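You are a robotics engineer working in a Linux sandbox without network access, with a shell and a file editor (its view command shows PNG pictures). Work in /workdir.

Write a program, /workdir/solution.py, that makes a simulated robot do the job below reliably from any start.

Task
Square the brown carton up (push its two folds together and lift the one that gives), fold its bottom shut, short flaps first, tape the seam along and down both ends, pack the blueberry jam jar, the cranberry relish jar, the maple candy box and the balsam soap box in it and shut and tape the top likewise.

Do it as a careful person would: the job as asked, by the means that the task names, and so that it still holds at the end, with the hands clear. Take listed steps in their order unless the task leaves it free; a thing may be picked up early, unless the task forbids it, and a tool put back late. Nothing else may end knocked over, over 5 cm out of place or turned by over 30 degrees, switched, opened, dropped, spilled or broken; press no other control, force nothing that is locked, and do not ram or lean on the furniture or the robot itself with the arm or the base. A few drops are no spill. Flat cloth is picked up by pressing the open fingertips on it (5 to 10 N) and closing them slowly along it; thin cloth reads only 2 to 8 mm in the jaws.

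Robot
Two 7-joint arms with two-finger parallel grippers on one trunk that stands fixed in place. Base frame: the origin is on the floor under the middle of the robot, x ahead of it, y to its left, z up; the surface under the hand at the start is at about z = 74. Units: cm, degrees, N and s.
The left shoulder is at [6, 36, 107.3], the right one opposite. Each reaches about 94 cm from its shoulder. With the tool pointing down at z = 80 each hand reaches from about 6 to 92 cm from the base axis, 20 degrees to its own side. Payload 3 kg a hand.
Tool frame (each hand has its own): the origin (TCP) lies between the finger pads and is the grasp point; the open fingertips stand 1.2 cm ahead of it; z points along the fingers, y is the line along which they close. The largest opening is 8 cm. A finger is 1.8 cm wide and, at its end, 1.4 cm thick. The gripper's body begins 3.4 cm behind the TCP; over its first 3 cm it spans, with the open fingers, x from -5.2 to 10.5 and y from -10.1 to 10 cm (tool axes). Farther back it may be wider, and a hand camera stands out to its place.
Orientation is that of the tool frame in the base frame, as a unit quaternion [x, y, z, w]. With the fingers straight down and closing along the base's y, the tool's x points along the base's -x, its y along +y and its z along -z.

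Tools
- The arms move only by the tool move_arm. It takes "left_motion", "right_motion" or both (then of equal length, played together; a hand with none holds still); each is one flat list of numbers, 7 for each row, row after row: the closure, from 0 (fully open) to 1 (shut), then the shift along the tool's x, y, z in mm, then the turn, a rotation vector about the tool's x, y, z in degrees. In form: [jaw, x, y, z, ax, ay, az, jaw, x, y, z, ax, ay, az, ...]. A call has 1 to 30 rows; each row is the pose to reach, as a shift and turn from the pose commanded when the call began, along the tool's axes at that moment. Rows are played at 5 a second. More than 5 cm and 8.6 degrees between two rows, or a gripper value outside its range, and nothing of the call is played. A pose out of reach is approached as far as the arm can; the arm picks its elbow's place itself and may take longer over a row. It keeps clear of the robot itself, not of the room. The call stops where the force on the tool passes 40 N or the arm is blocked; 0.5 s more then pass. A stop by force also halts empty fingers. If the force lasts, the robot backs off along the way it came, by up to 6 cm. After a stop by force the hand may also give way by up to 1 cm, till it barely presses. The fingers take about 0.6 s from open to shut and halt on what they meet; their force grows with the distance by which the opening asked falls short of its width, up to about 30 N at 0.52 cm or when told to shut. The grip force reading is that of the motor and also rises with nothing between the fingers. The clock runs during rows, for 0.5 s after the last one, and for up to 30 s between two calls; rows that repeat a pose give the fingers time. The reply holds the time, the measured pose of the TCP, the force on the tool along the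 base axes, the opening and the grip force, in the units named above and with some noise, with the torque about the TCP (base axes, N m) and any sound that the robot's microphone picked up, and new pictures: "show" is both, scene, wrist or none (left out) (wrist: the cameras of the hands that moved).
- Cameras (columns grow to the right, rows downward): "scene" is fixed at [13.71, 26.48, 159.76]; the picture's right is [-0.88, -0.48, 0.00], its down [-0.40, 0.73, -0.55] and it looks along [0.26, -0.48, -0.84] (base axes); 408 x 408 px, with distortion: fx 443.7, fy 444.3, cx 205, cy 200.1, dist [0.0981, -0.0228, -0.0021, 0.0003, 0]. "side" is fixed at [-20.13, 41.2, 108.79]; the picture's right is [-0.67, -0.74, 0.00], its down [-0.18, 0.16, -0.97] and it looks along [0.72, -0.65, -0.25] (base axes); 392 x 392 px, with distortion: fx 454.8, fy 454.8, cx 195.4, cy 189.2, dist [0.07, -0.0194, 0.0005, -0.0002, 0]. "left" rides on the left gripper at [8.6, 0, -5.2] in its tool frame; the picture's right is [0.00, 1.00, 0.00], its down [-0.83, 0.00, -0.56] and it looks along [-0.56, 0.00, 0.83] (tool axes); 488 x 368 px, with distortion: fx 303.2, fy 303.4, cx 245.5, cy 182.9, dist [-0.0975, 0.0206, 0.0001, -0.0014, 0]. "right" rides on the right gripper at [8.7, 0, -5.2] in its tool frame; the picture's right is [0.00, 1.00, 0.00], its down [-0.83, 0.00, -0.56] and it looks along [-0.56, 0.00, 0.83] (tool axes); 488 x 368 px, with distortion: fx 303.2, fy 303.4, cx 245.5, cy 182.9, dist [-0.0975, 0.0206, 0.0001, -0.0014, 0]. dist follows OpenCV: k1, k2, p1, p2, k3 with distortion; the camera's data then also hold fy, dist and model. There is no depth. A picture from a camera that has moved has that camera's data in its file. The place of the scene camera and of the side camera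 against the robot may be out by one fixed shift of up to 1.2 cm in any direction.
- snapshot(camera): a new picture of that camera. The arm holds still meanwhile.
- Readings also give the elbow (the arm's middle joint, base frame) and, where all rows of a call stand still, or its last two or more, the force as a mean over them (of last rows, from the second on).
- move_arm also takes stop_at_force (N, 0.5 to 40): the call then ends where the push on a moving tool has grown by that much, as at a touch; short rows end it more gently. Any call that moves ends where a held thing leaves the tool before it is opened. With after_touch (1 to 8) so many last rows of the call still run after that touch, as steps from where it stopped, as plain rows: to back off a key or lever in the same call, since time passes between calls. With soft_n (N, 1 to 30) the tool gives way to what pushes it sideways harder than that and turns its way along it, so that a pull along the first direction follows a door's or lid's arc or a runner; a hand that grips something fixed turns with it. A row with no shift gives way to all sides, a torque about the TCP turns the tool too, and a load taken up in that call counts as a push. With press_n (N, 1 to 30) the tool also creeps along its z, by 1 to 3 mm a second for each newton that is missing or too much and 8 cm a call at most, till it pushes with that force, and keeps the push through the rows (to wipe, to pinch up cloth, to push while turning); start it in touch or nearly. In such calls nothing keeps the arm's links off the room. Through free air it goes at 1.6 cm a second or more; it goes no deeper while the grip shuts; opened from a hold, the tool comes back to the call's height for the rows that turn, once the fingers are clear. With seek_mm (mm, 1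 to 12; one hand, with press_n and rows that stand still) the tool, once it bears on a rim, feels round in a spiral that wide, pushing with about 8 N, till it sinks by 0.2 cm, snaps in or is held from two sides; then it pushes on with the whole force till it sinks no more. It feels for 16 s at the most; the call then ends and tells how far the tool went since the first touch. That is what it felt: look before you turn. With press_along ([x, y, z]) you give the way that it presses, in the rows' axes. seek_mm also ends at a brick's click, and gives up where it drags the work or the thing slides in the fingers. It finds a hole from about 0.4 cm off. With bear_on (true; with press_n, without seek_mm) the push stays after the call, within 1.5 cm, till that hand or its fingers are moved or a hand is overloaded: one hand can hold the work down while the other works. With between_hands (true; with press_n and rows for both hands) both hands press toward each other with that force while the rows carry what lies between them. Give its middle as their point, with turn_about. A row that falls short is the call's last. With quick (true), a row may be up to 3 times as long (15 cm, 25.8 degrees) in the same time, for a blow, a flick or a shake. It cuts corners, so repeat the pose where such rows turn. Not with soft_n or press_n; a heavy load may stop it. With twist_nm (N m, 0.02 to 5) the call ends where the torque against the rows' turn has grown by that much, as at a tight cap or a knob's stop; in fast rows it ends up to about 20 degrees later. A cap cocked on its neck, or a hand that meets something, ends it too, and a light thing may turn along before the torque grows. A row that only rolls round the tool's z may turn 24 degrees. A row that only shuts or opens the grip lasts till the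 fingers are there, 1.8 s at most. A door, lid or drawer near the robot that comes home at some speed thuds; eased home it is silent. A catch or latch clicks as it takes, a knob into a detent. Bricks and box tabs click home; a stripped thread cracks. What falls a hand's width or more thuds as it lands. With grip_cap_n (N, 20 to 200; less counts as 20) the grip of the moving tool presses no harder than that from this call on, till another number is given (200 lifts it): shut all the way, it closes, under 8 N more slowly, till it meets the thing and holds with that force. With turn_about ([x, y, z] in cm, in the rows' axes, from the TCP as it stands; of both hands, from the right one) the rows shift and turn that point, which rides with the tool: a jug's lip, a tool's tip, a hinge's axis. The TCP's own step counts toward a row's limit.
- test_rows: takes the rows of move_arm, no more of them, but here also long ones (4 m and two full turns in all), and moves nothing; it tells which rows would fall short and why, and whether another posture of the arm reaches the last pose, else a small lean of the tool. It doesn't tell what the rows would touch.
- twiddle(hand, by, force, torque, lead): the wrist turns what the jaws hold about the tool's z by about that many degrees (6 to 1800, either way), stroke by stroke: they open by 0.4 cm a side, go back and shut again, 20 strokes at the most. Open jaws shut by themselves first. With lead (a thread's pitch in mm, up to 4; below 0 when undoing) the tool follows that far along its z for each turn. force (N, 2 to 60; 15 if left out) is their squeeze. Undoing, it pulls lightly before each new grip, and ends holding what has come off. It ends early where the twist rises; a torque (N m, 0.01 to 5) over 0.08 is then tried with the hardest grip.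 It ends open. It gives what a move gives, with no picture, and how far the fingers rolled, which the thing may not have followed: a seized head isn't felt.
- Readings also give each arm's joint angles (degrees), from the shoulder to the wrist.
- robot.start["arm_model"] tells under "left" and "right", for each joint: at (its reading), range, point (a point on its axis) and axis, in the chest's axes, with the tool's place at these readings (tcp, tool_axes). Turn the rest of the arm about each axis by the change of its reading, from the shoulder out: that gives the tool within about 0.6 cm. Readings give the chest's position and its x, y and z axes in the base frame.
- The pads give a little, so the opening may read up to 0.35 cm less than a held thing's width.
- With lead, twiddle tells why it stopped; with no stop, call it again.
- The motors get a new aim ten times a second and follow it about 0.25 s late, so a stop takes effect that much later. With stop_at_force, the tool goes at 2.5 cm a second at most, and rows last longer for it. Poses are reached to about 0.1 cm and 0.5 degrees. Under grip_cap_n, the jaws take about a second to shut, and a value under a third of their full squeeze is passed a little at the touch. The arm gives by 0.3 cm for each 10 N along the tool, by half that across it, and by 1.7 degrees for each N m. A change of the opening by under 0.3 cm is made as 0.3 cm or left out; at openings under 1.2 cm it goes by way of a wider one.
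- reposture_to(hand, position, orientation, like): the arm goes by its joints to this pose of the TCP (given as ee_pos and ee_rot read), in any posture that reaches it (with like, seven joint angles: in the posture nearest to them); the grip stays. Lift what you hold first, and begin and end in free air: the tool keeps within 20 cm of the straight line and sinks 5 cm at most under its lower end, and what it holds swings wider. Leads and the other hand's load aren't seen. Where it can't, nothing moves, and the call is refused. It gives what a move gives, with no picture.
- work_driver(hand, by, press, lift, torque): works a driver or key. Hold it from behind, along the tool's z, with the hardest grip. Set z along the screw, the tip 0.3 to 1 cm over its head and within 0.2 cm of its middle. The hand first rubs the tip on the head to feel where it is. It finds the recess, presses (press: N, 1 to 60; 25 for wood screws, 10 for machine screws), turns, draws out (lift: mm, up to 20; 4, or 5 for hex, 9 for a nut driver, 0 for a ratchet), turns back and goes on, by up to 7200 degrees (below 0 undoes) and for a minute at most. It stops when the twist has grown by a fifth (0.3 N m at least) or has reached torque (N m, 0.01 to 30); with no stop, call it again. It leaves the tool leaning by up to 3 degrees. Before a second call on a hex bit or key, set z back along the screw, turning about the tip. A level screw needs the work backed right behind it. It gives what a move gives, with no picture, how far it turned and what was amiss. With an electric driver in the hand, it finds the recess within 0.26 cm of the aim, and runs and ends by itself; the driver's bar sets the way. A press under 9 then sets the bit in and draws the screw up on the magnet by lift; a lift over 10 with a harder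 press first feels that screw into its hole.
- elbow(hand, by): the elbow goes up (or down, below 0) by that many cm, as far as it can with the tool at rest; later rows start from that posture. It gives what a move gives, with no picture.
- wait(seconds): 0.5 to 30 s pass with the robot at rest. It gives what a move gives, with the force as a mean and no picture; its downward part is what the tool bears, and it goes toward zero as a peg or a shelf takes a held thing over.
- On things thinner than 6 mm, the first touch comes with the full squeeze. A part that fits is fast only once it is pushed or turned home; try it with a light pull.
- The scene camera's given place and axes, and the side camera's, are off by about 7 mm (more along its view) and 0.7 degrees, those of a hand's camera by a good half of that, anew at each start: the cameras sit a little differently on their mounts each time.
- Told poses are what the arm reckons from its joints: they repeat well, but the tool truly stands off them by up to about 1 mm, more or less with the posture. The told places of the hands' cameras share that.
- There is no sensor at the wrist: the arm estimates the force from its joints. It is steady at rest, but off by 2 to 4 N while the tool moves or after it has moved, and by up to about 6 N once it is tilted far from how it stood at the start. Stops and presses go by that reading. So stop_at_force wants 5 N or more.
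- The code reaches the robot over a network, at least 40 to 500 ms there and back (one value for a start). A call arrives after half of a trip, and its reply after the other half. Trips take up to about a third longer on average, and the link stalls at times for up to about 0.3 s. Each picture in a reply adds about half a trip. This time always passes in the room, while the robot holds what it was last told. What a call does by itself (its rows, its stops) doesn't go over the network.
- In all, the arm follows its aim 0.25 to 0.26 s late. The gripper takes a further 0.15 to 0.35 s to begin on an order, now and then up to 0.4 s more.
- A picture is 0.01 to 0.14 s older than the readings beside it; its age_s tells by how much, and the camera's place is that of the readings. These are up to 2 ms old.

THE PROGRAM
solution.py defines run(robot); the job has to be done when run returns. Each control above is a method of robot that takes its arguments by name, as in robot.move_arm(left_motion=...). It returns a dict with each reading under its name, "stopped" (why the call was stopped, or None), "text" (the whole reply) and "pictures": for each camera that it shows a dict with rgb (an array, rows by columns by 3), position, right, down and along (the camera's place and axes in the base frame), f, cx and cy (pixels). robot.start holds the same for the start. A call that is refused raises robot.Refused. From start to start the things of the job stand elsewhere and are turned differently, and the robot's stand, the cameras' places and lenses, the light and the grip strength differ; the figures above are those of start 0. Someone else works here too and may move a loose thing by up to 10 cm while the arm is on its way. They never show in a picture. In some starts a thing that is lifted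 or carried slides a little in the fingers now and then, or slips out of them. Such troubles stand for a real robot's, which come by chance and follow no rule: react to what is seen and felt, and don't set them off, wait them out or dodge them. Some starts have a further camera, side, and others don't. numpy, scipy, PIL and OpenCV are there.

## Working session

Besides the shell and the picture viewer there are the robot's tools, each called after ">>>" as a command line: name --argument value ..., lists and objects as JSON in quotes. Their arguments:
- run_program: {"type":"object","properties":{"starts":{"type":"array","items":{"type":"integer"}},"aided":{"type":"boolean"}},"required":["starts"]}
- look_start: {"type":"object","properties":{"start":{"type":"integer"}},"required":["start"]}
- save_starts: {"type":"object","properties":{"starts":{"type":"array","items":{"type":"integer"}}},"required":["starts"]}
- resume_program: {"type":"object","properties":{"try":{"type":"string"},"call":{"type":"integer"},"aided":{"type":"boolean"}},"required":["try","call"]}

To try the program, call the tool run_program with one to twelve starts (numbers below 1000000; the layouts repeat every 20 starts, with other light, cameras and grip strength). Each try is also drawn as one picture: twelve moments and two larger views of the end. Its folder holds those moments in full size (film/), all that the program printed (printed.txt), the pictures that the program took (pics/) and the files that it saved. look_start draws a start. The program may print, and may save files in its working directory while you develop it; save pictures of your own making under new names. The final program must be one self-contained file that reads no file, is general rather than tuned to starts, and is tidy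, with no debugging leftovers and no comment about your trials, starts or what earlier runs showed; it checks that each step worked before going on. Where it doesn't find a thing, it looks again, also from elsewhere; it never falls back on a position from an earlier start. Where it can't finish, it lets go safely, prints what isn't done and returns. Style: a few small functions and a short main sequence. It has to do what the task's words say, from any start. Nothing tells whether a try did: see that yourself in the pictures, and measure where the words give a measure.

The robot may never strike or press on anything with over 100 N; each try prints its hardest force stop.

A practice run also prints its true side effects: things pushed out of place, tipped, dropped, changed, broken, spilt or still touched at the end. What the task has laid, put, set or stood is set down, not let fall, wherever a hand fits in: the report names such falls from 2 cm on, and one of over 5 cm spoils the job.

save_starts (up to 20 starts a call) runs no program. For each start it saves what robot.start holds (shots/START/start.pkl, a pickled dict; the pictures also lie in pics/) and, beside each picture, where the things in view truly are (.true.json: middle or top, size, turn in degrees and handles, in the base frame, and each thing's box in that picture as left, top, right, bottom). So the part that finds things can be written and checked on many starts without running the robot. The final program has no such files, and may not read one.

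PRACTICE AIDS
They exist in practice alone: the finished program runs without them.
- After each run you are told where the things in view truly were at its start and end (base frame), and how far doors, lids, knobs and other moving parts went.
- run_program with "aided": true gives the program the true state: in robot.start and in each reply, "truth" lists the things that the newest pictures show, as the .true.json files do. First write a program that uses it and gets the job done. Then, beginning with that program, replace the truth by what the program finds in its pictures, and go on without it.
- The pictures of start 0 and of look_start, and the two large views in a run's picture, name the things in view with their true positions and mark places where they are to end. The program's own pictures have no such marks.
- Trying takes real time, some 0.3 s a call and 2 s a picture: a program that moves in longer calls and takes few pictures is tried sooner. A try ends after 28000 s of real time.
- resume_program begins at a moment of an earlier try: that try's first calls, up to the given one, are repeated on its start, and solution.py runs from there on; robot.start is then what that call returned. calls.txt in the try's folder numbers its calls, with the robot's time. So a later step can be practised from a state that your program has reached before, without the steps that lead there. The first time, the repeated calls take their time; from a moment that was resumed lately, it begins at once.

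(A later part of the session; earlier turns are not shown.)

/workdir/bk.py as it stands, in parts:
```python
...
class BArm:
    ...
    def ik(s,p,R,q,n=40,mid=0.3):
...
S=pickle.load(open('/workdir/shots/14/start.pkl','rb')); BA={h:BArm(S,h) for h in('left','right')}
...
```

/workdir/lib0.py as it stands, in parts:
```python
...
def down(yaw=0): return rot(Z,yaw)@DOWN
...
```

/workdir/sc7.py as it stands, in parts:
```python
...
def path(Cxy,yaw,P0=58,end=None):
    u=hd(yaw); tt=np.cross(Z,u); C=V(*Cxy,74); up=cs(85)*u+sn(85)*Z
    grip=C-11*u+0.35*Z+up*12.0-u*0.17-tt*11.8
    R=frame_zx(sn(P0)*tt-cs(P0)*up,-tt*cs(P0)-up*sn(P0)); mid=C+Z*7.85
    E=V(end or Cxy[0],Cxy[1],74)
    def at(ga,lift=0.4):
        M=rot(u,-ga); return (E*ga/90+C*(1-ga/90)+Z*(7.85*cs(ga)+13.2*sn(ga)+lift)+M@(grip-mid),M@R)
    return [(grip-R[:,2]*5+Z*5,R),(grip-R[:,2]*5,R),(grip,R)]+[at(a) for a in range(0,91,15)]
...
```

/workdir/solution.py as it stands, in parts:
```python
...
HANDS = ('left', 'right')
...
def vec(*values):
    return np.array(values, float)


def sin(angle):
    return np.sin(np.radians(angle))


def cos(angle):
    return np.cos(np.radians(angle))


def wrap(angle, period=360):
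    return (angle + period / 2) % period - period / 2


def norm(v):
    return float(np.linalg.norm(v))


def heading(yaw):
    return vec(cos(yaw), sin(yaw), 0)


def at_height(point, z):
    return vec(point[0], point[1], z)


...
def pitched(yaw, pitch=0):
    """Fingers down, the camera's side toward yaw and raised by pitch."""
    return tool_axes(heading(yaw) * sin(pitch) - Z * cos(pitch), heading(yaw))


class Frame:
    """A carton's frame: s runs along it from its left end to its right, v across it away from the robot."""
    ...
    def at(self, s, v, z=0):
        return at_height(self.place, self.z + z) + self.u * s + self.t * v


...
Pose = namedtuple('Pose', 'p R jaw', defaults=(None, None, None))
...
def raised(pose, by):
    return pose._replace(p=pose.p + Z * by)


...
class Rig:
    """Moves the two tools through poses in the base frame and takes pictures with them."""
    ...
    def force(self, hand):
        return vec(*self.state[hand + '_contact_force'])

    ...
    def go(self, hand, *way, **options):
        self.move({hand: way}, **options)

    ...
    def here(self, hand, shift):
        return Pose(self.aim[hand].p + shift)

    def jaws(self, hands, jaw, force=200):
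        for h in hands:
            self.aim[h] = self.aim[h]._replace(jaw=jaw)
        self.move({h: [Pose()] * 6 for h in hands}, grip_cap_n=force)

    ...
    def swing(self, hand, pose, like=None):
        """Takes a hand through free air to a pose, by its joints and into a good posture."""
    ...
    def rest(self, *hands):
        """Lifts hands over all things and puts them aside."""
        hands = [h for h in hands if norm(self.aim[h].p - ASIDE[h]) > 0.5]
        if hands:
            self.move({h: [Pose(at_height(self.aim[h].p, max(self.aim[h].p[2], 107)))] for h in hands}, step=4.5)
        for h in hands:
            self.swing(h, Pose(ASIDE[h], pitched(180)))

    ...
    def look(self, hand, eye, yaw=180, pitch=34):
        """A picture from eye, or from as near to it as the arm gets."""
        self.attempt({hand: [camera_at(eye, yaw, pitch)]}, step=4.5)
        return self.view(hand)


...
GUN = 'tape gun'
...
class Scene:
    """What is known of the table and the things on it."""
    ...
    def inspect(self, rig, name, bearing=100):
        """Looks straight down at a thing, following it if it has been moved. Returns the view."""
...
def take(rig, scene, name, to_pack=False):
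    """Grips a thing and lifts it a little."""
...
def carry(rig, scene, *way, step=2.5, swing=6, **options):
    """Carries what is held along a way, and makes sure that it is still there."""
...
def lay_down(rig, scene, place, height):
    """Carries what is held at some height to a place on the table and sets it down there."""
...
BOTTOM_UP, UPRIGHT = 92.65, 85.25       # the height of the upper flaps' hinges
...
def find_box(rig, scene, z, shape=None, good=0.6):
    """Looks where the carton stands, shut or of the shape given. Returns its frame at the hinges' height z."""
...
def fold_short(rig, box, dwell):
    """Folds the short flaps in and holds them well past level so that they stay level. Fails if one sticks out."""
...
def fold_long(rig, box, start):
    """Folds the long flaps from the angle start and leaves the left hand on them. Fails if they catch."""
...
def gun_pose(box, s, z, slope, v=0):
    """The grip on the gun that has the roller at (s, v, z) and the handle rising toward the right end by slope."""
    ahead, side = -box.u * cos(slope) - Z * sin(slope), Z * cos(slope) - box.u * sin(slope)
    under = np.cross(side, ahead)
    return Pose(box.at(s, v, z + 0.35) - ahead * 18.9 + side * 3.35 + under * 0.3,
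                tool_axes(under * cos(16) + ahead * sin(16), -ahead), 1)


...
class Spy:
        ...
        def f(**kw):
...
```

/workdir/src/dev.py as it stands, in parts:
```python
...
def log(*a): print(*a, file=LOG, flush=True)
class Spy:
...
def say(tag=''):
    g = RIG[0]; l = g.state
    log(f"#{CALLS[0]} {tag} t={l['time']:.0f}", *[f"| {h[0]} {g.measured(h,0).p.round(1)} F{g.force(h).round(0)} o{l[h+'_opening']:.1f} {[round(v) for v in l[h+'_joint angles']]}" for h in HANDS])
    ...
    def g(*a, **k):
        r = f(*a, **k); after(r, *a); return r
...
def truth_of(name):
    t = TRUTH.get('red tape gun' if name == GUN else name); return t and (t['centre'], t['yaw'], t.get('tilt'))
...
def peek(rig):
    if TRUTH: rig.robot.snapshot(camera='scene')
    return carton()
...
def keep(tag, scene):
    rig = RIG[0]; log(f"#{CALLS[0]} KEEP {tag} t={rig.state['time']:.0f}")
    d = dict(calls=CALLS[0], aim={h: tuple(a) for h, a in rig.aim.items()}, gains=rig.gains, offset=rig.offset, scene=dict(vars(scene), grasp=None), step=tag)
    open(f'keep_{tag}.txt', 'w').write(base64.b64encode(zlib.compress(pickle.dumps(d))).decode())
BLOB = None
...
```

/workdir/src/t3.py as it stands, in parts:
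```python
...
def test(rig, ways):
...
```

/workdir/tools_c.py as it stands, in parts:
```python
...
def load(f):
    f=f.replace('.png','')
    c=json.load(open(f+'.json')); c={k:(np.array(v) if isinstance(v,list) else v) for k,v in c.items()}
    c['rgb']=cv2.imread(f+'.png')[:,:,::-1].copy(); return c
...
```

View /workdir/tmp/a.png

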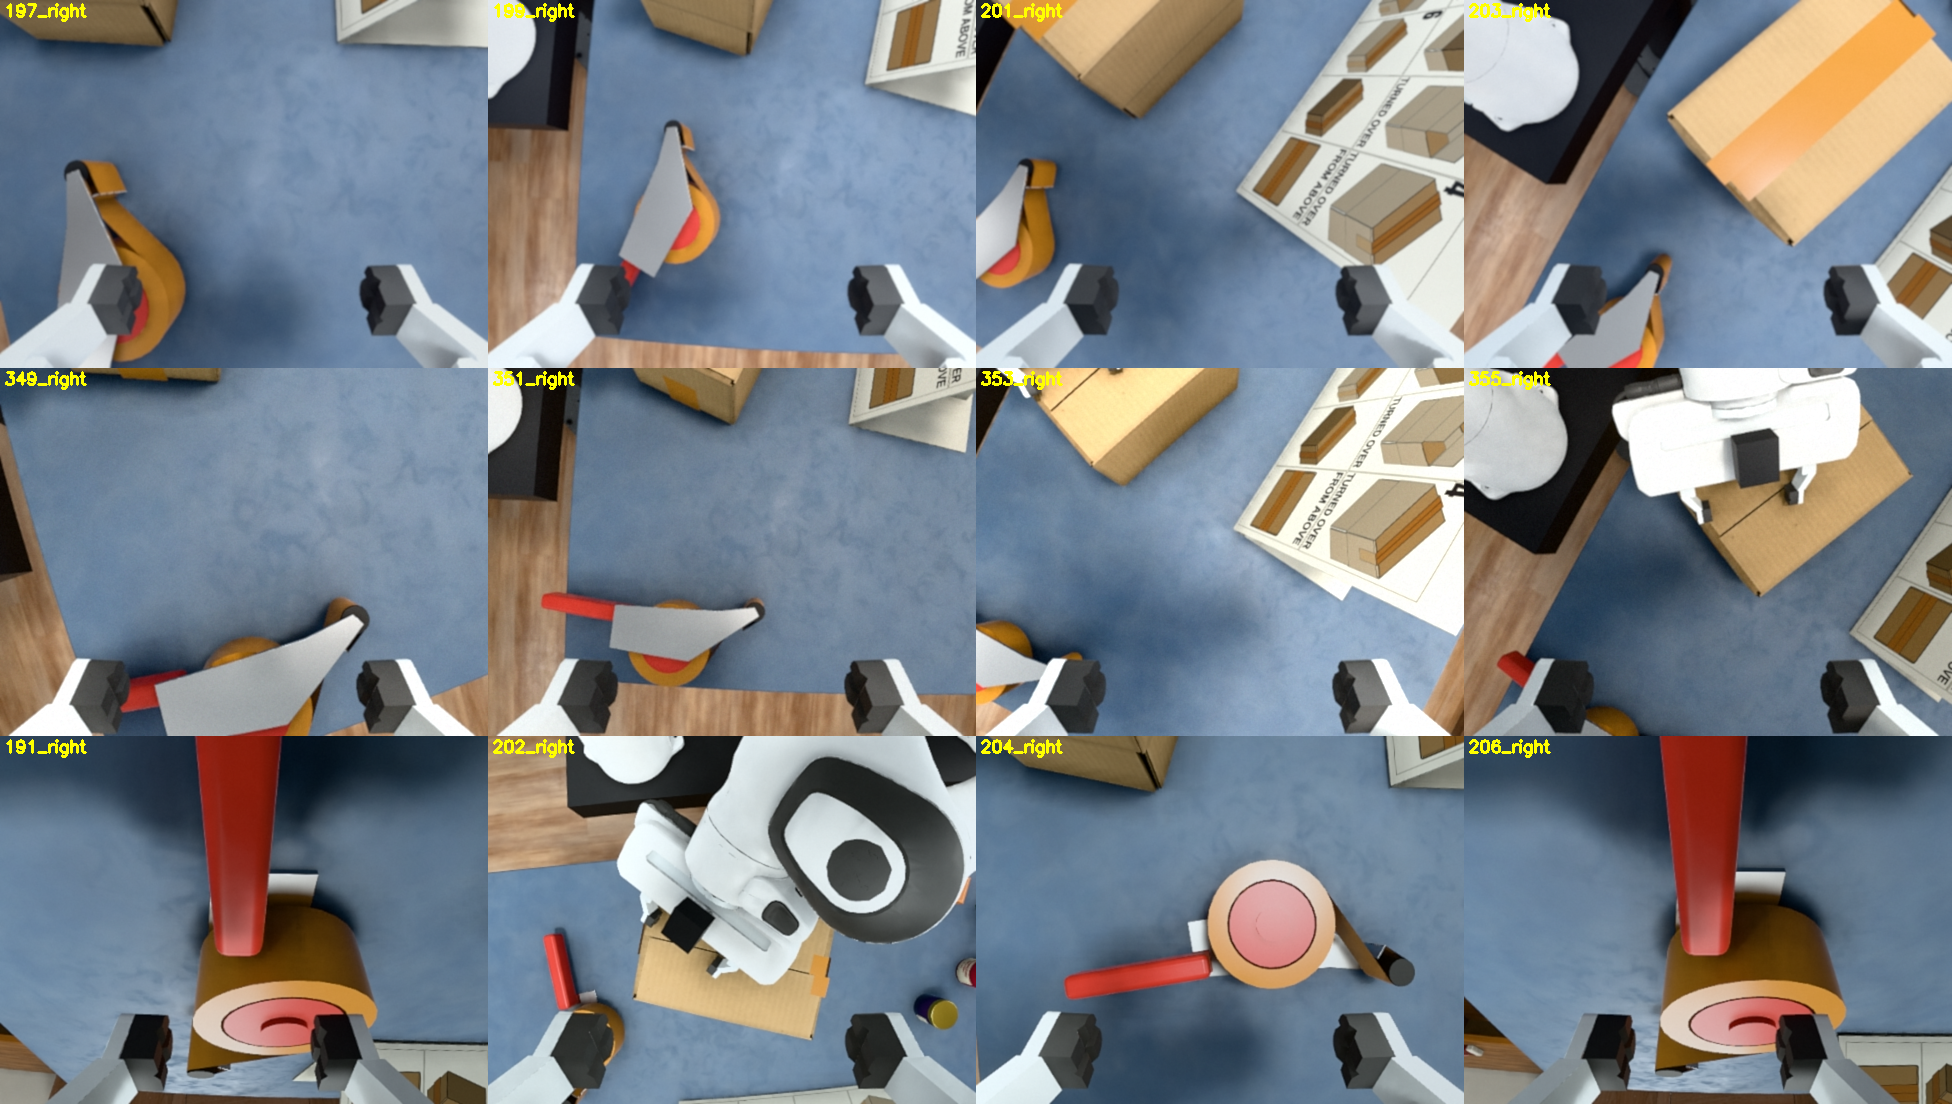

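```bash
cd /workdir
cat > src/t4.py <<'E'

def restore(robot):
    rig, scene = Rig(Spy(robot)), Scene(); RIG.append(rig); SC.append(scene)
    d = pickle.loads(zlib.decompress(base64.b64decode(BLOB))); CALLS[0] = d['calls']
    rig.aim = {h: Pose(*a) for h, a in d['aim'].items()}; rig.gains = d['gains']; rig.offset = d['offset']; scene.__dict__.update(d['scene'])
    return rig, scene
def tell(rig, tag):
    x = rig.state; R = rig.aim['right'].R
    log(f"   {CALLS[0]} {tag} o {x['right_opening']} Tz {(R.T @ x['right_wrist_torque'])[2]:.2f} F {rig.force('right')}", [l for l in x['text'].split('\n') if l.startswith('heard')], [round(v) for v in x['right_joint angles']])
def hang(rig, scene, G, yaw, cam, lay_yaw, lay_cam, G2):
    u = heading(yaw); g = Pose(at_height(G, 76.5), pitched(cam, 0), 0.3)
    rig.swing('right', raised(g, 16)); rig.go('right', raised(g, 3)); rig.go('right', g, step=1); rig.jaws(['right'], 1, 20)
    def show(tag):
        peek(rig); t = truth_of(GUN); tell(rig, f'{tag} {rig.aim["right"].p} d={norm(vec(*t[0]) - rig.aim["right"].p):.2f} {t}')
    show('grip')
    for a in (30, 60, 90):
        rig.go('right', Pose(g.p + u * 14 * (1 - cos(a)) + Z * 31.5 * sin(a), None, 1), step=2); show(f'up{a}')
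    v = heading(lay_yaw); top = at_height(G2, 108) + v * 18
    if abs(wrap(lay_cam - cam)) > 1: rig.swing('right', Pose(top, pitched(lay_cam, 0))); show('swung')
    sg = 1 if abs(wrap(lay_cam - lay_yaw)) < 90 else -1
    rig.go('right', Pose(top, pitched(lay_cam, -45 * sg)), swing=5); show('wag')
    rig.go('right', Pose(top, pitched(lay_cam, 15 * sg)), swing=5); show('wag2')
    for a in (70, 55, 30, 10, 0):
        rig.go('right', Pose(at_height(G2, 76.5) + v * 18 * (1 - cos(a)) + Z * 29.5 * sin(a), pitched(lay_cam, 15 * sg * a / 70)), step=1.2); show(f'down{a}')
    rig.jaws(['right'], 0.3); rig.go('right', rig.here('right', Z * 15)); show('free')
def run(robot):
    rig, scene = restore(robot)
    try:
        box = Frame(scene.carton, BOTTOM_UP); rig.rest(*HANDS); fold_short(rig, box, 20); fold_long(rig, box, 0)
        box = find_box(rig, scene, BOTTOM_UP, good=0.4); take(rig, scene, GUN); carry(rig, scene, raised(scene.grasp, 26))
        def roll(way, step):
            carry(rig, scene, *[gun_pose(box, *point) for point in way], step=step, swing=6 if step > 2 else 4); tell(rig, str(way[-1]))
        roll([(24, 3, 70, 8), (8, 4, 90, 7), (-6, 4, 90, 7), (-16, 3, 100)], 2.5)
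        for wall in ([(-11.5, -5.1, 115), (-11.35, -3.5, 112), (-11.2, -2, 105), (-11.0, -0.7, 95)],
                     [(-11.6, -5.1, 100), (-11.4, -3.5, 100), (-11.2, -2, 100), (-11.0, -0.7, 95)],
                     [(-11.6, -5.1, 90), (-11.4, -3.5, 90), (-11.2, -2, 90), (-11.0, -0.7, 90)],
                     [(-11.6, -5.1, 106), (-11.4, -3.5, 106), (-11.2, -2, 106), (-11.0, -0.7, 106)]):
            log('WALL', wall)
            roll([(-15, -5.1, wall[0][2]), (-13, -5.1, wall[0][2])], 1.5)
            roll([wall[0]] * 3, 0.4)
            for w in wall[1:]: roll([w], 0.6)
            roll([(-11.0, 0, 85), (-11.0, 0.6, 76)], 0.45)
            roll([(-10.8, 1.1, 70), (-10.5, 1.5, 70), (-10.1, 1.5, 70)], 0.45)
            roll([(-9.8, 0.55, 70), (-9, 0.5, 72)], 0.45)
            log(peek(rig))
            roll([(-10, 7, 80), (-16, 5, 100)], 1.5)
        roll([(-6, 4, 90, 7), (8, 4, 90, 7), (24, 3, 70, 8)], 2.5)
        rig.go('left', rig.here('left', Z * 5), rig.here('left', Z * 13 - box.u * 12), step=2)
        place = vec(50, -57, 10, 0)
        lay_down(rig, scene, place, 26); rig.rest(*HANDS); keep(30, scene)
        scene.inspect(rig, GUN); place = scene.places[GUN]
        G = Frame(place, 0).at(-14, -1.8)
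        # hub up -> hub down, roller toward the robot
        hang(rig, scene, G, place[2], place[2] + 180, place[2] + 180, place[2] + 180, Frame(place, 0).at(11, -1.8))
        rig.look('right', at_height(place, 108), 120); rig.look('right', at_height(place, 118), 150); log(truth_of(GUN))
        rig.rest('right'); keep(31, scene)
        t = truth_of(GUN); G = Frame(place, 0).at(11, -1.8)
        hang(rig, scene, G, place[2] + 180, place[2] + 180, place[2], place[2] + 180, Frame(place, 0).at(-14, -1.8))
        rig.look('right', at_height(place, 108), 120); log(truth_of(GUN))
    except Trouble:
        log(traceback.format_exc()[-900:]); say('END')
E
cat > mkt.sh <<'E'
#!/bin/bash
# mkt.sh test.py keepfile
cd /workdir; cat src/p[0-7].py src/dev.py src/$1 > solution.py
[ -n "$2" ] && echo "BLOB = '$(cat $2)'" >> solution.py
cd tmp && python3 -c "import sys; sys.path.insert(0,'..'); import solution" && python3 -m pyflakes ../solution.py 2>/dev/null | grep -v redefin
E
chmod +x mkt.sh; ./mkt.sh t4.py runs/054_start102/keep_3.txt
```

```text
(no output)
```

>>> resume_program --try "054_start102" --call 123 --aided true

```text
start 102: the program ran to its end; ended at 581 s after 149 calls; force stops 0; side effects: none; picture: runs/055_start102/film.png
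truly, at the start (base frame, cm): brown carton middle [39.1, -18.5, 74.2], turned -86.0 degrees; blueberry jam jar middle [52.7, 1.0, 76.8], turned -85.0 degrees; brown carton inside top [34.1, -18.9, 81.8], turned -86.0 degrees; cranberry relish jar middle [53.7, 10.1, 76.8], turned -114.0 degrees; maple candy box middle [37.0, 1.6, 75.5], turned -63.0 degrees; balsam soap box middle [38.6, 13.9, 75.5], turned 29.0 degrees; brown carton back top flap middle [49.6, -32.7, 75.1], turned to 0.0 degrees (shut 90.0, open 0.0); brown carton back wall middle [40.3, -33.4, 75.1], turned to 178.0 degrees (shut 90.0, open 0.0); brown carton front top flap middle [48.5, -17.7, 74.2], turned to 0.0 degrees (shut 90.0, open 0.0); brown carton left top flap middle [47.8, -14.3, 74.8], turned to 0.0 degrees (shut 90.0, open 0.0); brown carton left wall middle [38.8, -15.0, 74.8], turned to 2.0 degrees (shut 90.0, open 0.0); brown carton back bottom flap middle [30.9, -34.1, 75.1], turned to 0.0 degrees (shut 90.0, open 0.0); carton leaflet middle [74.6, -19.8, 87.3], turned -94.0 degrees; brown carton front bottom flap middle [29.7, -19.2, 74.2], turned to 0.0 degrees (shut 90.0, open 0.0); brown carton left bottom flap middle [29.9, -15.7, 74.8], turned to 0.0 degrees (shut 90.0, open 0.0); red tape gun middle [43.6, -54.6, 76.9], turned 22.0 degrees
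truly, at the end (base frame, cm): brown carton middle [35.2, -22.9, 87.1], turned -108.0 degrees; blueberry jam jar middle [59.9, 4.1, 76.8], turned -85.0 degrees; brown carton inside top [42.5, -25.2, 92.1], turned -108.0 degrees; cranberry relish jar middle [53.9, 13.1, 76.8], turned -115.0 degrees; maple candy box middle [46.9, 23.9, 75.5], turned -63.0 degrees; balsam soap box middle [38.6, 13.9, 75.5], turned 29.0 degrees; red tape gun middle [52.2, -57.1, 76.9], turned 10.0 degrees; brown carton right bottom flap middle [40.2, -31.9, 92.3], turned to 90.7 degrees (shut 90.0, open 0.0); brown carton right top flap middle [39.2, -35.6, 78.2], turned to -0.1 degrees (shut 90.0, open 0.0); brown carton back wall middle [50.0, -26.9, 87.1], turned to 87.6 degrees (shut 90.0, open 0.0); brown carton back bottom flap middle [46.4, -25.8, 92.7], turned to 90.4 degrees (shut 90.0, open 0.0); brown carton front bottom flap middle [38.8, -24.0, 92.7], turned to 90.3 degrees (shut 90.0, open 0.0); brown carton back top flap middle [49.9, -26.9, 77.8], turned to 0.8 degrees (shut 90.0, open 0.0); brown carton left wall middle [46.0, -14.2, 87.1], turned to 92.4 degrees (shut 90.0, open 0.0); brown carton left bottom flap middle [45.0, -17.9, 92.1], turned to 93.6 degrees (shut 90.0, open 0.0)
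truly, parts that move: brown carton back top flap turns from 90 (shut) to 0 (open) degrees: 0 at the start, 0 to 1.3 on the way, 0.8 at the end; brown carton back wall turns from 90 (shut) to 0 (open) degrees: 178 at the start, 45 to 178 on the way, 87.6 at the end; brown carton front top flap turns from 90 (shut) to 0 (open) degrees: 0 at the start, 0 to 1.4 on the way, 0.4 at the end; brown carton left top flap turns from 90 (shut) to 0 (open) degrees: 0 at the start, 0 to 0 on the way, 0 at the end; brown carton left wall turns from 90 (shut) to 0 (open) degrees: 2 at the start, 2 to 135 on the way, 92.4 at the end; brown carton back bottom flap turns from 90 (shut) to 0 (open) degrees: 0 at the start, 0 to 90.4 on the way, 90.4 at the end; brown carton front bottom flap turns from 90 (shut) to 0 (open) degrees: 0 at the start, 0 to 90.4 on the way, 90.3 at the end; brown carton left bottom flap turns from 90 (shut) to 0 (open) degrees: 0 at the start, -0.4 to 154 on the way, 93.6 at the end
```

```bash
cd /workdir && cat runs/055_start102/log.txt | cut -c1-250
```

```text
#136 short True bawa=91 lebo=94 ribo=90 tilt 90 ([42.4, -25.0, 92.1], -111.0)
#143 hold [-3.7  2.7 16.8]
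#144 long True [ 0.3  1.  13.1]
#146 locate [  42.7   -24.92 -107.27    0.  ] 0.6 babo=90 bawa=88 frbo=90 lebo=94 ribo=90 tilt 90 ([42.5, -25.2, 92.1], -108.0)
#153 took tape gun [ 43.85 -59.03  22.41] ([43.9, -59.2, 78.7], 22.0, 2) o 2.21
    ~154 t=356.8 tape gun rel [-4.37  1.78  1.14] z 103 tilt 2 o 2.21 g 22.0 F [ 0.6 -0.3 -6.3] T [0.06 0.07 0.11]
   156 (-16, 3, 100) o 2.21 Tz 0.09 F [-2.2 -0.3 -7.3] [] [24, 33, -5, 75, 49, 133, 56]
WALL [(-11.5, -5.1, 115), (-11.35, -3.5, 112), (-11.2, -2, 105), (-11.0, -0.7, 95)]
   157 (-13, -5.1, 115) o 2.21 Tz -0.12 F [-1.5 -0.3 -5.3] [] [26, 43, -6, 73, 44, 129, 63]
   158 (-11.5, -5.1, 115) o 2.26 Tz -0.58 F [ 0.   4.4 -6.4] ['heard: rip'] [26, 41, -6, 76, 43, 129, 60]
   159 (-11.35, -3.5, 112) o 2.28 Tz -0.51 F [ 0.   2.8 -5.6] [] [27, 38, -8, 78, 44, 130, 58]
   160 (-11.2, -2, 105) o 2.3 Tz -0.51 F [ 0.1  2.9 -8.2] ['heard: rip'] [25, 32, -8, 83, 43, 130, 51]
   161 (-11.0, -0.7, 95) o 2.3 Tz -0.65 F [-0.2  3.6 -7.3] ['heard: rip'] [22, 26, -8, 90, 42, 129, 40]
   162 (-11.0, 0.6, 76) o 2.26 Tz -0.15 F [-1.   0.3 -5.4] [] [17, 17, -9, 100, 40, 129, 20]
   163 (-10.1, 1.5, 70) o 2.21 Tz 0.26 F [-1.3 -0.7 -6.6] ['heard: rip'] [15, 14, -9, 103, 38, 130, 12]
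   164 (-9, 0.5, 72) o 2.21 Tz -0.45 F [-1.4  0.3  7.3] [] [15, 14, -10, 104, 38, 130, 12]
babo=90 bawa=88 frbo=90 lebo=94 ribo=91 tilt 90 ([42.5, -25.2, 92.1], -108.0)
   166 (-16, 5, 100) o 2.21 Tz 0.20 F [ 0.1 -0.1 -6.4] [] [23, 33, -4, 73, 50, 134, 58]
WALL [(-11.6, -5.1, 100), (-11.4, -3.5, 100), (-11.2, -2, 100), (-11.0, -0.7, 95)]
  !167 move_arm in ['roll', 'carry'] heard: snap
   167 (-13, -5.1, 100) o 2.21 Tz 0.22 F [-1.  -1.3 -6.7] ['heard: snap'] [25, 33, -8, 85, 43, 127, 45]
   168 (-11.6, -5.1, 100) o 2.23 Tz -0.54 F [ 0.1  2.4 -5.9] [] [25, 32, -8, 88, 42, 127, 42]
   169 (-11.4, -3.5, 100) o 2.26 Tz -0.50 F [ 0.1  2.9 -6.4] [] [24, 31, -8, 87, 42, 128, 44]
   170 (-11.2, -2, 100) o 2.28 Tz -0.42 F [-1.9  2.8 -7.8] [] [24, 30, -8, 87, 43, 129, 45]
   171 (-11.0, -0.7, 95) o 2.28 Tz -0.58 F [-0.8  2.6 -7.7] ['heard: rip'] [23, 26, -8, 90, 42, 130, 40]
   172 (-11.0, 0.6, 76) o 2.26 Tz -0.22 F [-1.4  2.  -5.6] ['heard: rip'] [18, 17, -9, 100, 40, 129, 19]
   173 (-10.1, 1.5, 70) o 2.21 Tz 0.34 F [-2.3 -0.6 -7.8] [] [16, 14, -10, 103, 38, 130, 12]
   174 (-9, 0.5, 72) o 2.23 Tz -0.45 F [-0.9  1.1 10.9] [] [15, 14, -10, 104, 38, 130, 12]
babo=90 bawa=88 frbo=90 lebo=94 ribo=91 tilt 90 ([42.5, -25.2, 92.1], -108.0)
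   176 (-16, 5, 100) o 2.21 Tz 0.15 F [-0.9 -2.1 -6.3] [] [26, 32, -8, 73, 52, 135, 57]
WALL [(-11.6, -5.1, 90), (-11.4, -3.5, 90), (-11.2, -2, 90), (-11.0, -0.7, 90)]
  !177 move_arm in ['roll', 'carry'] heard: snap
   177 (-13, -5.1, 90) o 2.21 Tz 0.23 F [-3.2 -1.4 -7.7] ['heard: snap'] [24, 28, -9, 92, 42, 125, 33]
   178 (-11.6, -5.1, 90) o 2.23 Tz -0.56 F [-0.9  2.3 -5.9] [] [23, 27, -9, 94, 41, 125, 31]
   179 (-11.4, -3.5, 90) o 2.23 Tz -0.59 F [-0.5  3.2 -6.5] [] [22, 25, -9, 94, 41, 127, 32]
   180 (-11.2, -2, 90) o 2.28 Tz -0.40 F [-1.6  2.7 -5.4] [] [22, 24, -9, 93, 41, 128, 33]
   181 (-11.0, -0.7, 90) o 2.28 Tz -0.63 F [ 0.8  3.4 -6.6] [] [22, 24, -9, 93, 42, 129, 34]
   182 (-11.0, 0.6, 76) o 2.26 Tz -0.18 F [-0.3  2.7 -5.9] ['heard: rip'] [18, 17, -10, 100, 40, 129, 19]
    ~183 t=423.6 tape gun rel [-4.67  1.71  1.15] z 113 tilt 90 o 2.21 g 22.1 F [ 0.  -1.4 -6.2] T [-0.13  0.3   0.21]
   183 (-10.1, 1.5, 70) o 2.21 Tz 0.21 F [ 0.  -1.4 -6.2] ['heard: rip'] [16, 14, -10, 103, 38, 130, 12]
   184 (-9, 0.5, 72) o 2.23 Tz -0.51 F [ 0.1 -0.3 13.5] [] [16, 14, -10, 104, 38, 130, 12]
babo=90 bawa=88 frbo=90 lebo=94 ribo=91 tilt 90 ([42.5, -25.2, 92.1], -108.0)
   186 (-16, 5, 100) o 2.21 Tz 0.08 F [-1.4 -0.7 -6.3] [] [26, 33, -8, 73, 52, 135, 57]
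WALL [(-11.6, -5.1, 106), (-11.4, -3.5, 106), (-11.2, -2, 106), (-11.0, -0.7, 106)]
  !187 move_arm in ['roll', 'carry'] heard: snap
   187 (-13, -5.1, 106) o 2.21 Tz -0.02 F [-1.3 -0.2 -6.3] ['heard: snap'] [27, 37, -8, 80, 44, 128, 52]
   188 (-11.6, -5.1, 106) o 2.23 Tz -0.62 F [-0.4  2.7 -5.4] [] [26, 35, -9, 83, 43, 128, 49]
   189 (-11.4, -3.5, 106) o 2.26 Tz -0.44 F [-1.   1.8 -6.4] [] [26, 34, -9, 83, 43, 129, 50]
   190 (-11.2, -2, 106) o 2.28 Tz -0.57 F [ 0.6  2.9 -7.1] [] [26, 33, -9, 82, 44, 130, 51]
   191 (-11.0, -0.7, 106) o 2.3 Tz -0.56 F [-0.7  3.4 -6.7] [] [26, 32, -9, 82, 44, 131, 52]
   192 (-11.0, 0.6, 76) o 2.26 Tz -0.07 F [-1.7  1.7 -4.1] ['heard: rip'] [18, 17, -9, 100, 40, 130, 19]
   193 (-10.1, 1.5, 70) o 2.21 Tz 0.30 F [-1.8 -0.6 -7. ] ['heard: rip'] [16, 14, -10, 103, 38, 130, 12]
   194 (-9, 0.5, 72) o 2.23 Tz -0.40 F [-2.4  0.2 13. ] [] [16, 14, -10, 103, 38, 130, 12]
babo=90 bawa=88 frbo=90 lebo=94 ribo=91 tilt 90 ([42.5, -25.2, 92.1], -108.0)
   196 (-16, 5, 100) o 2.21 Tz -0.01 F [-2.4 -0.1 -6.8] [] [26, 33, -8, 73, 52, 135, 58]
  !197 move_arm in ['roll', 'carry'] heard: snap
   197 (24, 3, 70, 8) o 2.21 Tz 0.34 F [ 0.2 -0.9 -5.7] ['heard: snap'] [-9, 21, -18, 90, -2, 145, -29]
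#206 KEEP 30 t=480
   213 grip [ 37.18 -61.4   76.5 ] d=13.98 ([50.5, -57.2, 76.9], 10.0, 0) o 2.21 Tz -0.16 F [1.1 1.9 2.2] [] [-8, 23, -22, 150, 44, 12, -82]
   215 up30 [ 39.02 -61.06  92.25] d=14.14 ([50.3, -57.3, 84.6], 10.0, 34) o 2.21 Tz 0.17 F [ 0.5 -0.7 -4.1] [] [10, -12, -50, 152, -15, 36, -36]
   217 up60 [ 44.06 -60.14 103.78] d=14.62 ([48.3, -57.7, 90.0], 10.0, 72) o 2.21 Tz 0.07 F [-0.6 -0.6 -4.2] [] [10, -19, -41, 139, -15, 56, -31]
   219 up90 [ 50.95 -58.89 108.  ] d=14.62 ([54.8, -56.5, 94.1], 11.0, 73) o 2.21 Tz 0.16 F [-0.6  0.2 -5.5] [] [15, -10, -40, 126, -7, 62, -32]
   221 wag [ 44.06 -60.14 108.  ] d=15.18 ([47.5, -57.8, 93.4], 11.0, 76) o 2.21 Tz 0.06 F [ 0.7 -0.1 -4.7] [] [14, -45, -55, 158, -4, 20, -49]
   223 wag2 [ 44.06 -60.14 108.  ] d=15.29 ([38.7, -59.4, 93.7], -171.0, 110) o 2.18 Tz 0.15 F [-1.9 -0.3 -6.1] [] [7, -13, -34, 127, -16, 76, -30]
   225 down70 [ 50.12 -59.04 104.22] d=15.29 ([44.8, -58.3, 89.9], -170.0, 109) o 2.18 Tz -0.05 F [-2.2 -0.6 -4.6] [] [9, 0, -33, 121, -9, 72, -31]
   227 down55 [ 54.22 -58.29 100.66] d=15.18 ([46.0, -58.2, 87.9], -169.0, 123) o 2.21 Tz -0.02 F [-0.6  1.1  0.4] [] [8, 8, -32, 118, -3, 66, -32]
   229 down30 [ 59.4  -57.35  91.25] d=15.52 ([46.1, -58.2, 83.3], -169.0, 151) o 2.21 Tz 0.07 F [-1.  -0.7 -1.2] [] [7, 22, -30, 117, 9, 50, -37]
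   231 down10 [ 61.5  -56.96  81.62] d=15.61 ([46.2, -58.0, 78.7], -170.0, 172) o 2.21 Tz 0.09 F [-1.6  1.1 -1.6] [] [2, 33, -22, 116, 19, 37, -43]
   233 down0 [ 61.77 -56.91  76.5 ] d=15.61 ([46.2, -58.0, 76.7], -170.0, 176) o 2.21 Tz -0.00 F [-0.5 -1.3  2.7] [] [-2, 39, -18, 114, 23, 30, -46]
   236 free [ 61.77 -56.91  91.5 ] d=21.52 ([46.2, -58.2, 76.7], -170.0, 176) o 5.59 Tz 0.11 F [-0.2  0.3 -1.8] [] [5, 22, -27, 117, 14, 45, -40]
([46.3, -58.5, 76.8], -170.0, 174)
#242 KEEP 31 t=535
   247 grip [ 61.77 -56.91  76.5 ] d=15.35 ([46.5, -58.5, 76.7], -167.0, 176) o 2.23 Tz -0.11 F [ 1.5 -0.9 -0.1] [] [-21, 37, 0, 115, 0, 28, -31]
   249 up30 [ 59.93 -57.25  92.25] d=15.42 ([47.1, -57.8, 83.7], -170.0, 149) o 2.21 Tz 0.18 F [ 0.2  0.1 -2.3] [] [-21, 16, 0, 120, 0, 43, -32]
   251 up60 [ 54.88 -58.17 103.78] d=15.69 ([49.7, -57.3, 89.0], -169.0, 111) o 2.18 Tz 0.14 F [ 0.   1.1 -4.8] [] [-23, 0, -2, 124, 0, 56, -35]
   253 up90 [ 48.   -59.43 108.  ] d=15.78 ([43.2, -58.4, 93.0], -170.0, 109) o 2.18 Tz 0.09 F [ 2.   1.3 -5.8] [] [-24, -12, -4, 130, -1, 62, -39]
   255 wag [ 54.88 -58.17 108.  ] d=15.87 ([50.8, -57.1, 92.7], -169.0, 104) o 2.21 Tz 0.10 F [-1.3  0.  -5.1] [] [-17, 24, 1, 85, -20, 112, -27]
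   257 wag2 [ 54.88 -58.17 108.  ] d=15.93 ([59.6, -55.6, 93.0], 9.0, 72) o 2.18 Tz 0.04 F [ 0.1 -0.5 -5.8] [] [-24, -8, -3, 130, 11, 47, -44]
   259 down70 [ 48.83 -59.27 104.22] d=16.02 ([53.4, -56.6, 89.1], 9.0, 73) o 2.18 Tz 0.10 F [ 0.4 -0.5 -5. ] [] [-25, -13, -6, 142, 13, 41, -50]
   261 down55 [ 44.73 -60.02 100.66] d=15.89 ([53.2, -57.3, 87.5], 5.0, 56) o 2.21 Tz -0.02 F [-2.2  0.5  1.5] [] [-26, -15, -7, 148, 11, 38, -52]
   263 down30 [ 39.55 -60.97  91.25] d=15.99 ([52.9, -57.4, 83.2], 7.0, 28) o 2.21 Tz -0.13 F [-0.5  0.1 -0.4] [] [-28, -7, -9, 156, 8, 27, -55]
   265 down10 [ 37.44 -61.35  81.62] d=15.90 ([52.5, -57.3, 78.5], 8.0, 7) o 2.21 Tz -0.03 F [-0.9 -0.8 -2.2] [] [-28, 10, -9, 156, 13, 14, -59]
   267 down0 [ 37.18 -61.4   76.5 ] d=15.84 ([52.4, -57.1, 77.3], 9.0, 6) o 2.21 Tz 0.06 F [-0.4  0.7  7.9] [] [-31, 19, -5, 153, 13, 8, -59]
   270 free [ 37.18 -61.4   91.5 ] d=21.39 ([52.2, -57.1, 76.9], 10.0, 0) o 5.59 Tz 0.12 F [-0.4  0.4 -0.6] [] [-26, -9, -13, 156, -3, 33, -47]
([52.2, -57.1, 76.9], 10.0, 0)
```

```bash
cd /workdir
cat > tmp/hd.py <<'E'
import sys; sys.path.insert(0,'/workdir'); import os; os.chdir('/workdir')
from bk import BA, np
import solution as S
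A=BA['right']
for z in (76.5,108):
  print('z',z,' headings 0..330: j7 (margin)')
  for x,y in ((22,-64),(30,-70),(37,-61),(45,-70),(50,-55),(62,-57),(45,-42),(62,-25),(50,-5),(32,-5),(55,10)):
    out=[]
    for h in range(0,360,30):
        q0=np.array([[-20,-15,-10,115,0,65,j] for j in(-190,-120,-45,30,100)],float)
        q,e,P=A.ik(S.vec(x,y,z),S.pitched(h),q0,50)
        m=np.minimum(q-A.lo,A.hi-q).min(1); ok=(e<0.2)&(P[:,3,2]>105)
        i=np.argmax(np.where(ok,m,-9)); out.append('%5.0f(%2.0f)'%(q[i,6],m[i]) if ok[i] else '     .   ')
    print((x,y),''.join(out))
E
python3 tmp/hd.py
```

```text
z 76.5  headings 0..330: j7 (margin)
(22, -64)    62(16)   37(15)   14(13)  -14(13)  -53(15)  -84(15) -114(15) -143(15) -159(12) -109(12) -130(14)   90(17)
(30, -70)    73(31)   52(28)   34(26)    5(26)  -28(27)  -77(31)  -91(27) -121(27) -142(26) -138(23) -143(26) -160(29)
(37, -61)    86(28)   61(27)   43(24)   21(23)  -11(23)  -44(24)  -75(24) -106(24) -132(23) -146(21) -136(22) -146(25)
(45, -70)  -175(34)   66(48)   51(45)   30(43)    2(43)  -50(47)  -59(43)  -89(43) -117(43) -139(42) -144(43) -154(47)
(50, -55)  -158(41)   77(42)   58(39)   45(36)   23(35)   -8(36)  -39(36)  -70(36)  -99(36) -127(35) -134(35) -144(37)
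(62, -57)  -163(41)   89(30)   66(48)   53(59)   31(60)    3(60)  -28(60)  -58(60)  -87(60) -117(59) -135(59) -149(57)
(45, -42)  -144(25)   86(28)   61(26)   45(23)   28(21)   45(21)   23(23)  -71(23)  -18(26) -127(22) -109(21) -131(22)
(62, -25)  -144(55) -159(45)   88(31)   66(51)   54(54)   47(53)   24(54)   -5(54)  -19(56)  -67(54)  -96(54) -126(54)
(50, -5)  -123(48) -144(49) -162(45)   81(38)   62(50)   54(47)   53(47)   31(49)    9(50)  -30(49)  -61(48)  -93(48)
(32, -5)   -97(24) -125(25) -145(27) -166(29)   65(27)   50(24)   55(21)   49(24)  -65(29)   -6(25)  -34(25)  -68(24)
(55, 10)  -126(51) -145(46) -166(34)   99(20)   74(38)   63(51)   49(52)   23(51)   -4(50)  -36(51)  -69(51)  -95(50)
z 108  headings 0..330: j7 (margin)
(22, -64)    82(22)   64(20)   52(19)   45(19)   24(20)   -3(20)  -31(21)  -59(21)  -91(21) -118(21) -143(22) -166(23)
(30, -70)    88(31)   74(34)   60(33)   43(33)   18(33)  -10(33)  -38(33)  -65(34)  -98(33) -124(34) -143(35) -162(35)
(37, -61)  -173(29)   73(33)   64(30)   48(30)   30(30)    3(30)  -25(30)  -53(30)  -86(30) -113(30) -136(31) -151(33)
(45, -70)  -178(30)  100(19)   78(41)   50(50)   21(50)   -9(50)  -39(50)  -68(50)  -99(50) -128(50) -157(50) -162(47)
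(50, -55)  -162(38)   84(35)   75(44)   63(43)   34(43)   10(43)  -20(43)  -49(43)  -80(43) -109(43) -137(43) -161(44)
(62, -57)  -172(37)   91(28)   87(32)   68(51)   38(67)    8(67)  -22(67)  -52(67)  -82(67) -112(67) -142(67) -169(40)
(45, -42)  -152(32) -173(29)   69(33)   59(30)   38(30)   12(29)  -21(29)  -48(29)  -76(29)  -91(29) -118(29) -145(30)
(62, -25)  -168(41) -196(13) -188(21)  101(18)   71(48)   43(61)   13(61)  -17(61)  -48(61)  -78(61) -109(61) -139(61)
(50, -5)  -145(54) -175(34)  110( 9)   84(32)   63(53)   61(54)   31(55)    2(54)  -27(54)  -57(54)  -86(54) -116(54)
(32, -5)  -142(31) -155(31) -162(33) -179(30)   68(35)   44(34)   14(34)  -14(34)  -47(34)  -69(33)  -96(32) -121(32)
(55, 10)  -132(76) -151(58) -168(41)  101(18)   81(38)   73(46)   48(71)   18(76)  -11(75)  -42(76)  -74(77) -101(76)
```

```bash
cd /workdir && grep -n "END\|leant\|other arm" runs/050_start69/log.txt runs/054_start103/log.txt | cut -c1-330; grep -n "locate" runs/050_start69/log.txt | tail -2; grep -n "locate" runs/054_start103/log.txt | tail -3 | cut -c1-200; python3 - <<'E'
import pickle,glob,json
for s in range(20):
    try:
        T={}
        for f in glob.glob(f'/workdir/shots/{s}/pics/*.true.json'):
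            d=json.load(open(f))
            for t in (d if isinstance(d,list) else d.get('things',[])): T[t['name']]=t
        l=T.get('carton leaflet'); g=T.get('red tape gun')
        print(s, l and (l['centre'],l['yaw'],l.get('size')), g and (g['centre'],g['yaw']))
    except Exception as e: print(s,e)
E
```

```text
runs/050_start69/log.txt:24:  !156 move_arm in ['roll', 'carry'] the right upper arm leant on something, up to 25 N / stopped in row 10 (left hand): the force on the tool passed its limit at 74 N (the readings are from after the stop) (hand on the other arm)
runs/050_start69/log.txt:25:  !157 wait in ['carry', 'wait'] the right upper arm leant on something, up to 34 N / hardest press of base, trunk or arm so far: 33 N
runs/050_start69/log.txt:26:STOP stopped in row 10 (left hand): the force on the tool passed its limit at 74 N (the readings are from after the stop) (hand on the other arm); the commanded pose is now the measured one ['run:1190', 'seal_bottom:970', 'seal:958', 'again:549', 'lay_tape:913', 'roll:907', 'carry:542']
runs/050_start69/log.txt:27:#157 END t=363 | l [ 39.9 -18.3  94.4] F[ 0.  1. 16.] o8.0 [12, 26, 45, 120, -123, 22, 117] | r [ 49.5  11.2 103.8] F[-3. -1. -6.] o2.2 [25, 69, 20, 33, 42, 131, 89]
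runs/050_start69/log.txt:28:  !158 move_arm in ['let_go', 'carry'] the right upper arm leant on something, up to 33 N / hardest press of base, trunk or arm so far: 33 N / stopped in row 1 (right hand): the arm was blocked (upper arm on the other arm)
runs/050_start69/log.txt:29:  !159 wait in ['carry', 'wait'] the right upper arm leant on something, up to 7 N / hardest press of base, trunk or arm so far: 33 N
runs/050_start69/log.txt:30:  !160 move_arm in ['run', 'let_go'] the right upper arm leant on something, up to 16 N / hardest press of base, trunk or arm so far: 33 N / stopped in row 1 (left hand): the arm was blocked (hand on the other arm)
runs/050_start69/log.txt:31:  !161 move_arm in ['run', 'let_go'] left hand out of reach, : row 5 (row 5: the arm would meet the other arm; short by 1.4 cm and 0.0 degrees) / the right upper arm leant on something, up to 17 N / hardest press of base, trunk or arm so far: 33 N / stopped in row 6 
runs/050_start69/log.txt:32:  !162 move_arm in ['let_go', 'rest'] left hand out of reach, : row 1 (row 1: the arm would meet the other arm; short by 3.6 cm and 0.0 degrees) / hardest press of base, trunk or arm so far: 33 N
runs/054_start103/log.txt:70:  !317 move_arm in ['roll', 'carry'] the right wrist leant on something, up to 5 N
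runs/054_start103/log.txt:71:  !318 move_arm in ['roll', 'carry'] the right wrist leant on something, up to 7 N
runs/054_start103/log.txt:72:  !319 move_arm in ['roll', 'carry'] the right wrist leant on something, up to 6 N
17:#130 locate [  42.74  -13.07 -109.22   -1.38] 0.67 bawa=92 tilt 90 ([42.2, -13.0, 92.1], -110.0)
21:#145 locate [  43.31  -13.82 -104.01    0.  ] 0.66 babo=90 bawa=88 frbo=90 lebo=95 ribo=90 tilt 90 ([42.7, -14.0, 92.1], -105.0)
61:#276 locate [  42.71  -24.1  -115.49    0.  ] 0.76 babo=90 bato=-85 bawa=88 frbo=90 frto=-84 lebo=90 leto=-84 ribo=90 rito=-85 tilt 90 ([42.6, -24.4, 74.8], -114.0)
67:#306 locate [  42.8   -24.12 -115.37    0.  ] 0.58 babo=90 bato=90 bawa=88 frbo=90 frto=90 lebo=90 leto=90 ribo=90 rito=91 tilt 90 ([42.8, -24.3, 74.8], -115.0)
82:#339 locate [  42.84  -24.01 -115.36    0.  ] 0.93 babo=90 bato=90 bawa=88 frbo=90 frto=90 lebo=90 leto=90 ribo=90 rito=91 tilt 90 ([42.8, -24.3, 74.8], -115.0)
0 ([77.0, -26.5, 87.3], -90.0, [42.0, 19.3, 26.5]) None
1 ([82.2, -12.3, 87.3], -91.0, [42.0, 19.3, 26.5]) ([47.3, -52.2, 76.9], 12.0)
2 ([74.6, -19.8, 87.3], -94.0, [42.0, 19.3, 26.5]) ([43.6, -54.6, 76.9], 22.0)
3 ([74.0, -33.3, 87.3], -82.0, [42.0, 19.3, 26.5]) ([42.7, -59.9, 76.9], 25.0)
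4 ([72.4, -17.2, 87.3], -97.0, [42.0, 19.3, 26.5]) None
5 ([74.6, -16.4, 87.3], -97.0, [42.0, 19.3, 26.5]) None
6 None None
7 ([77.0, -21.6, 87.3], -100.0, [42.0, 19.3, 26.5]) None
8 ([82.2, -13.7, 87.3], -100.0, [42.0, 19.3, 26.5]) ([48.0, -50.4, 76.9], 24.0)
9 ([77.7, -10.6, 87.3], -97.0, [42.0, 19.3, 26.5]) ([45.2, -37.3, 76.9], 14.0)
10 ([77.0, -21.5, 87.3], -90.0, [42.0, 19.3, 26.5]) None
11 ([82.0, -11.5, 87.3], -90.0, [42.0, 19.3, 26.5]) None
12 ([78.5, -17.0, 87.3], -76.0, [42.0, 19.3, 26.5]) None
13 None ([46.7, -63.8, 76.9], 19.0)
14 None None
15 None None
16 ([82.0, -26.5, 87.3], -90.0, [42.0, 19.3, 26.5]) None
17 None None
18 ([77.0, -21.5, 87.3], -90.0, [42.0, 19.3, 26.5]) ([44.5, -54.5, 76.9], 10.0)
19 None ([52.5, -60.6, 76.9], 2.0)
```

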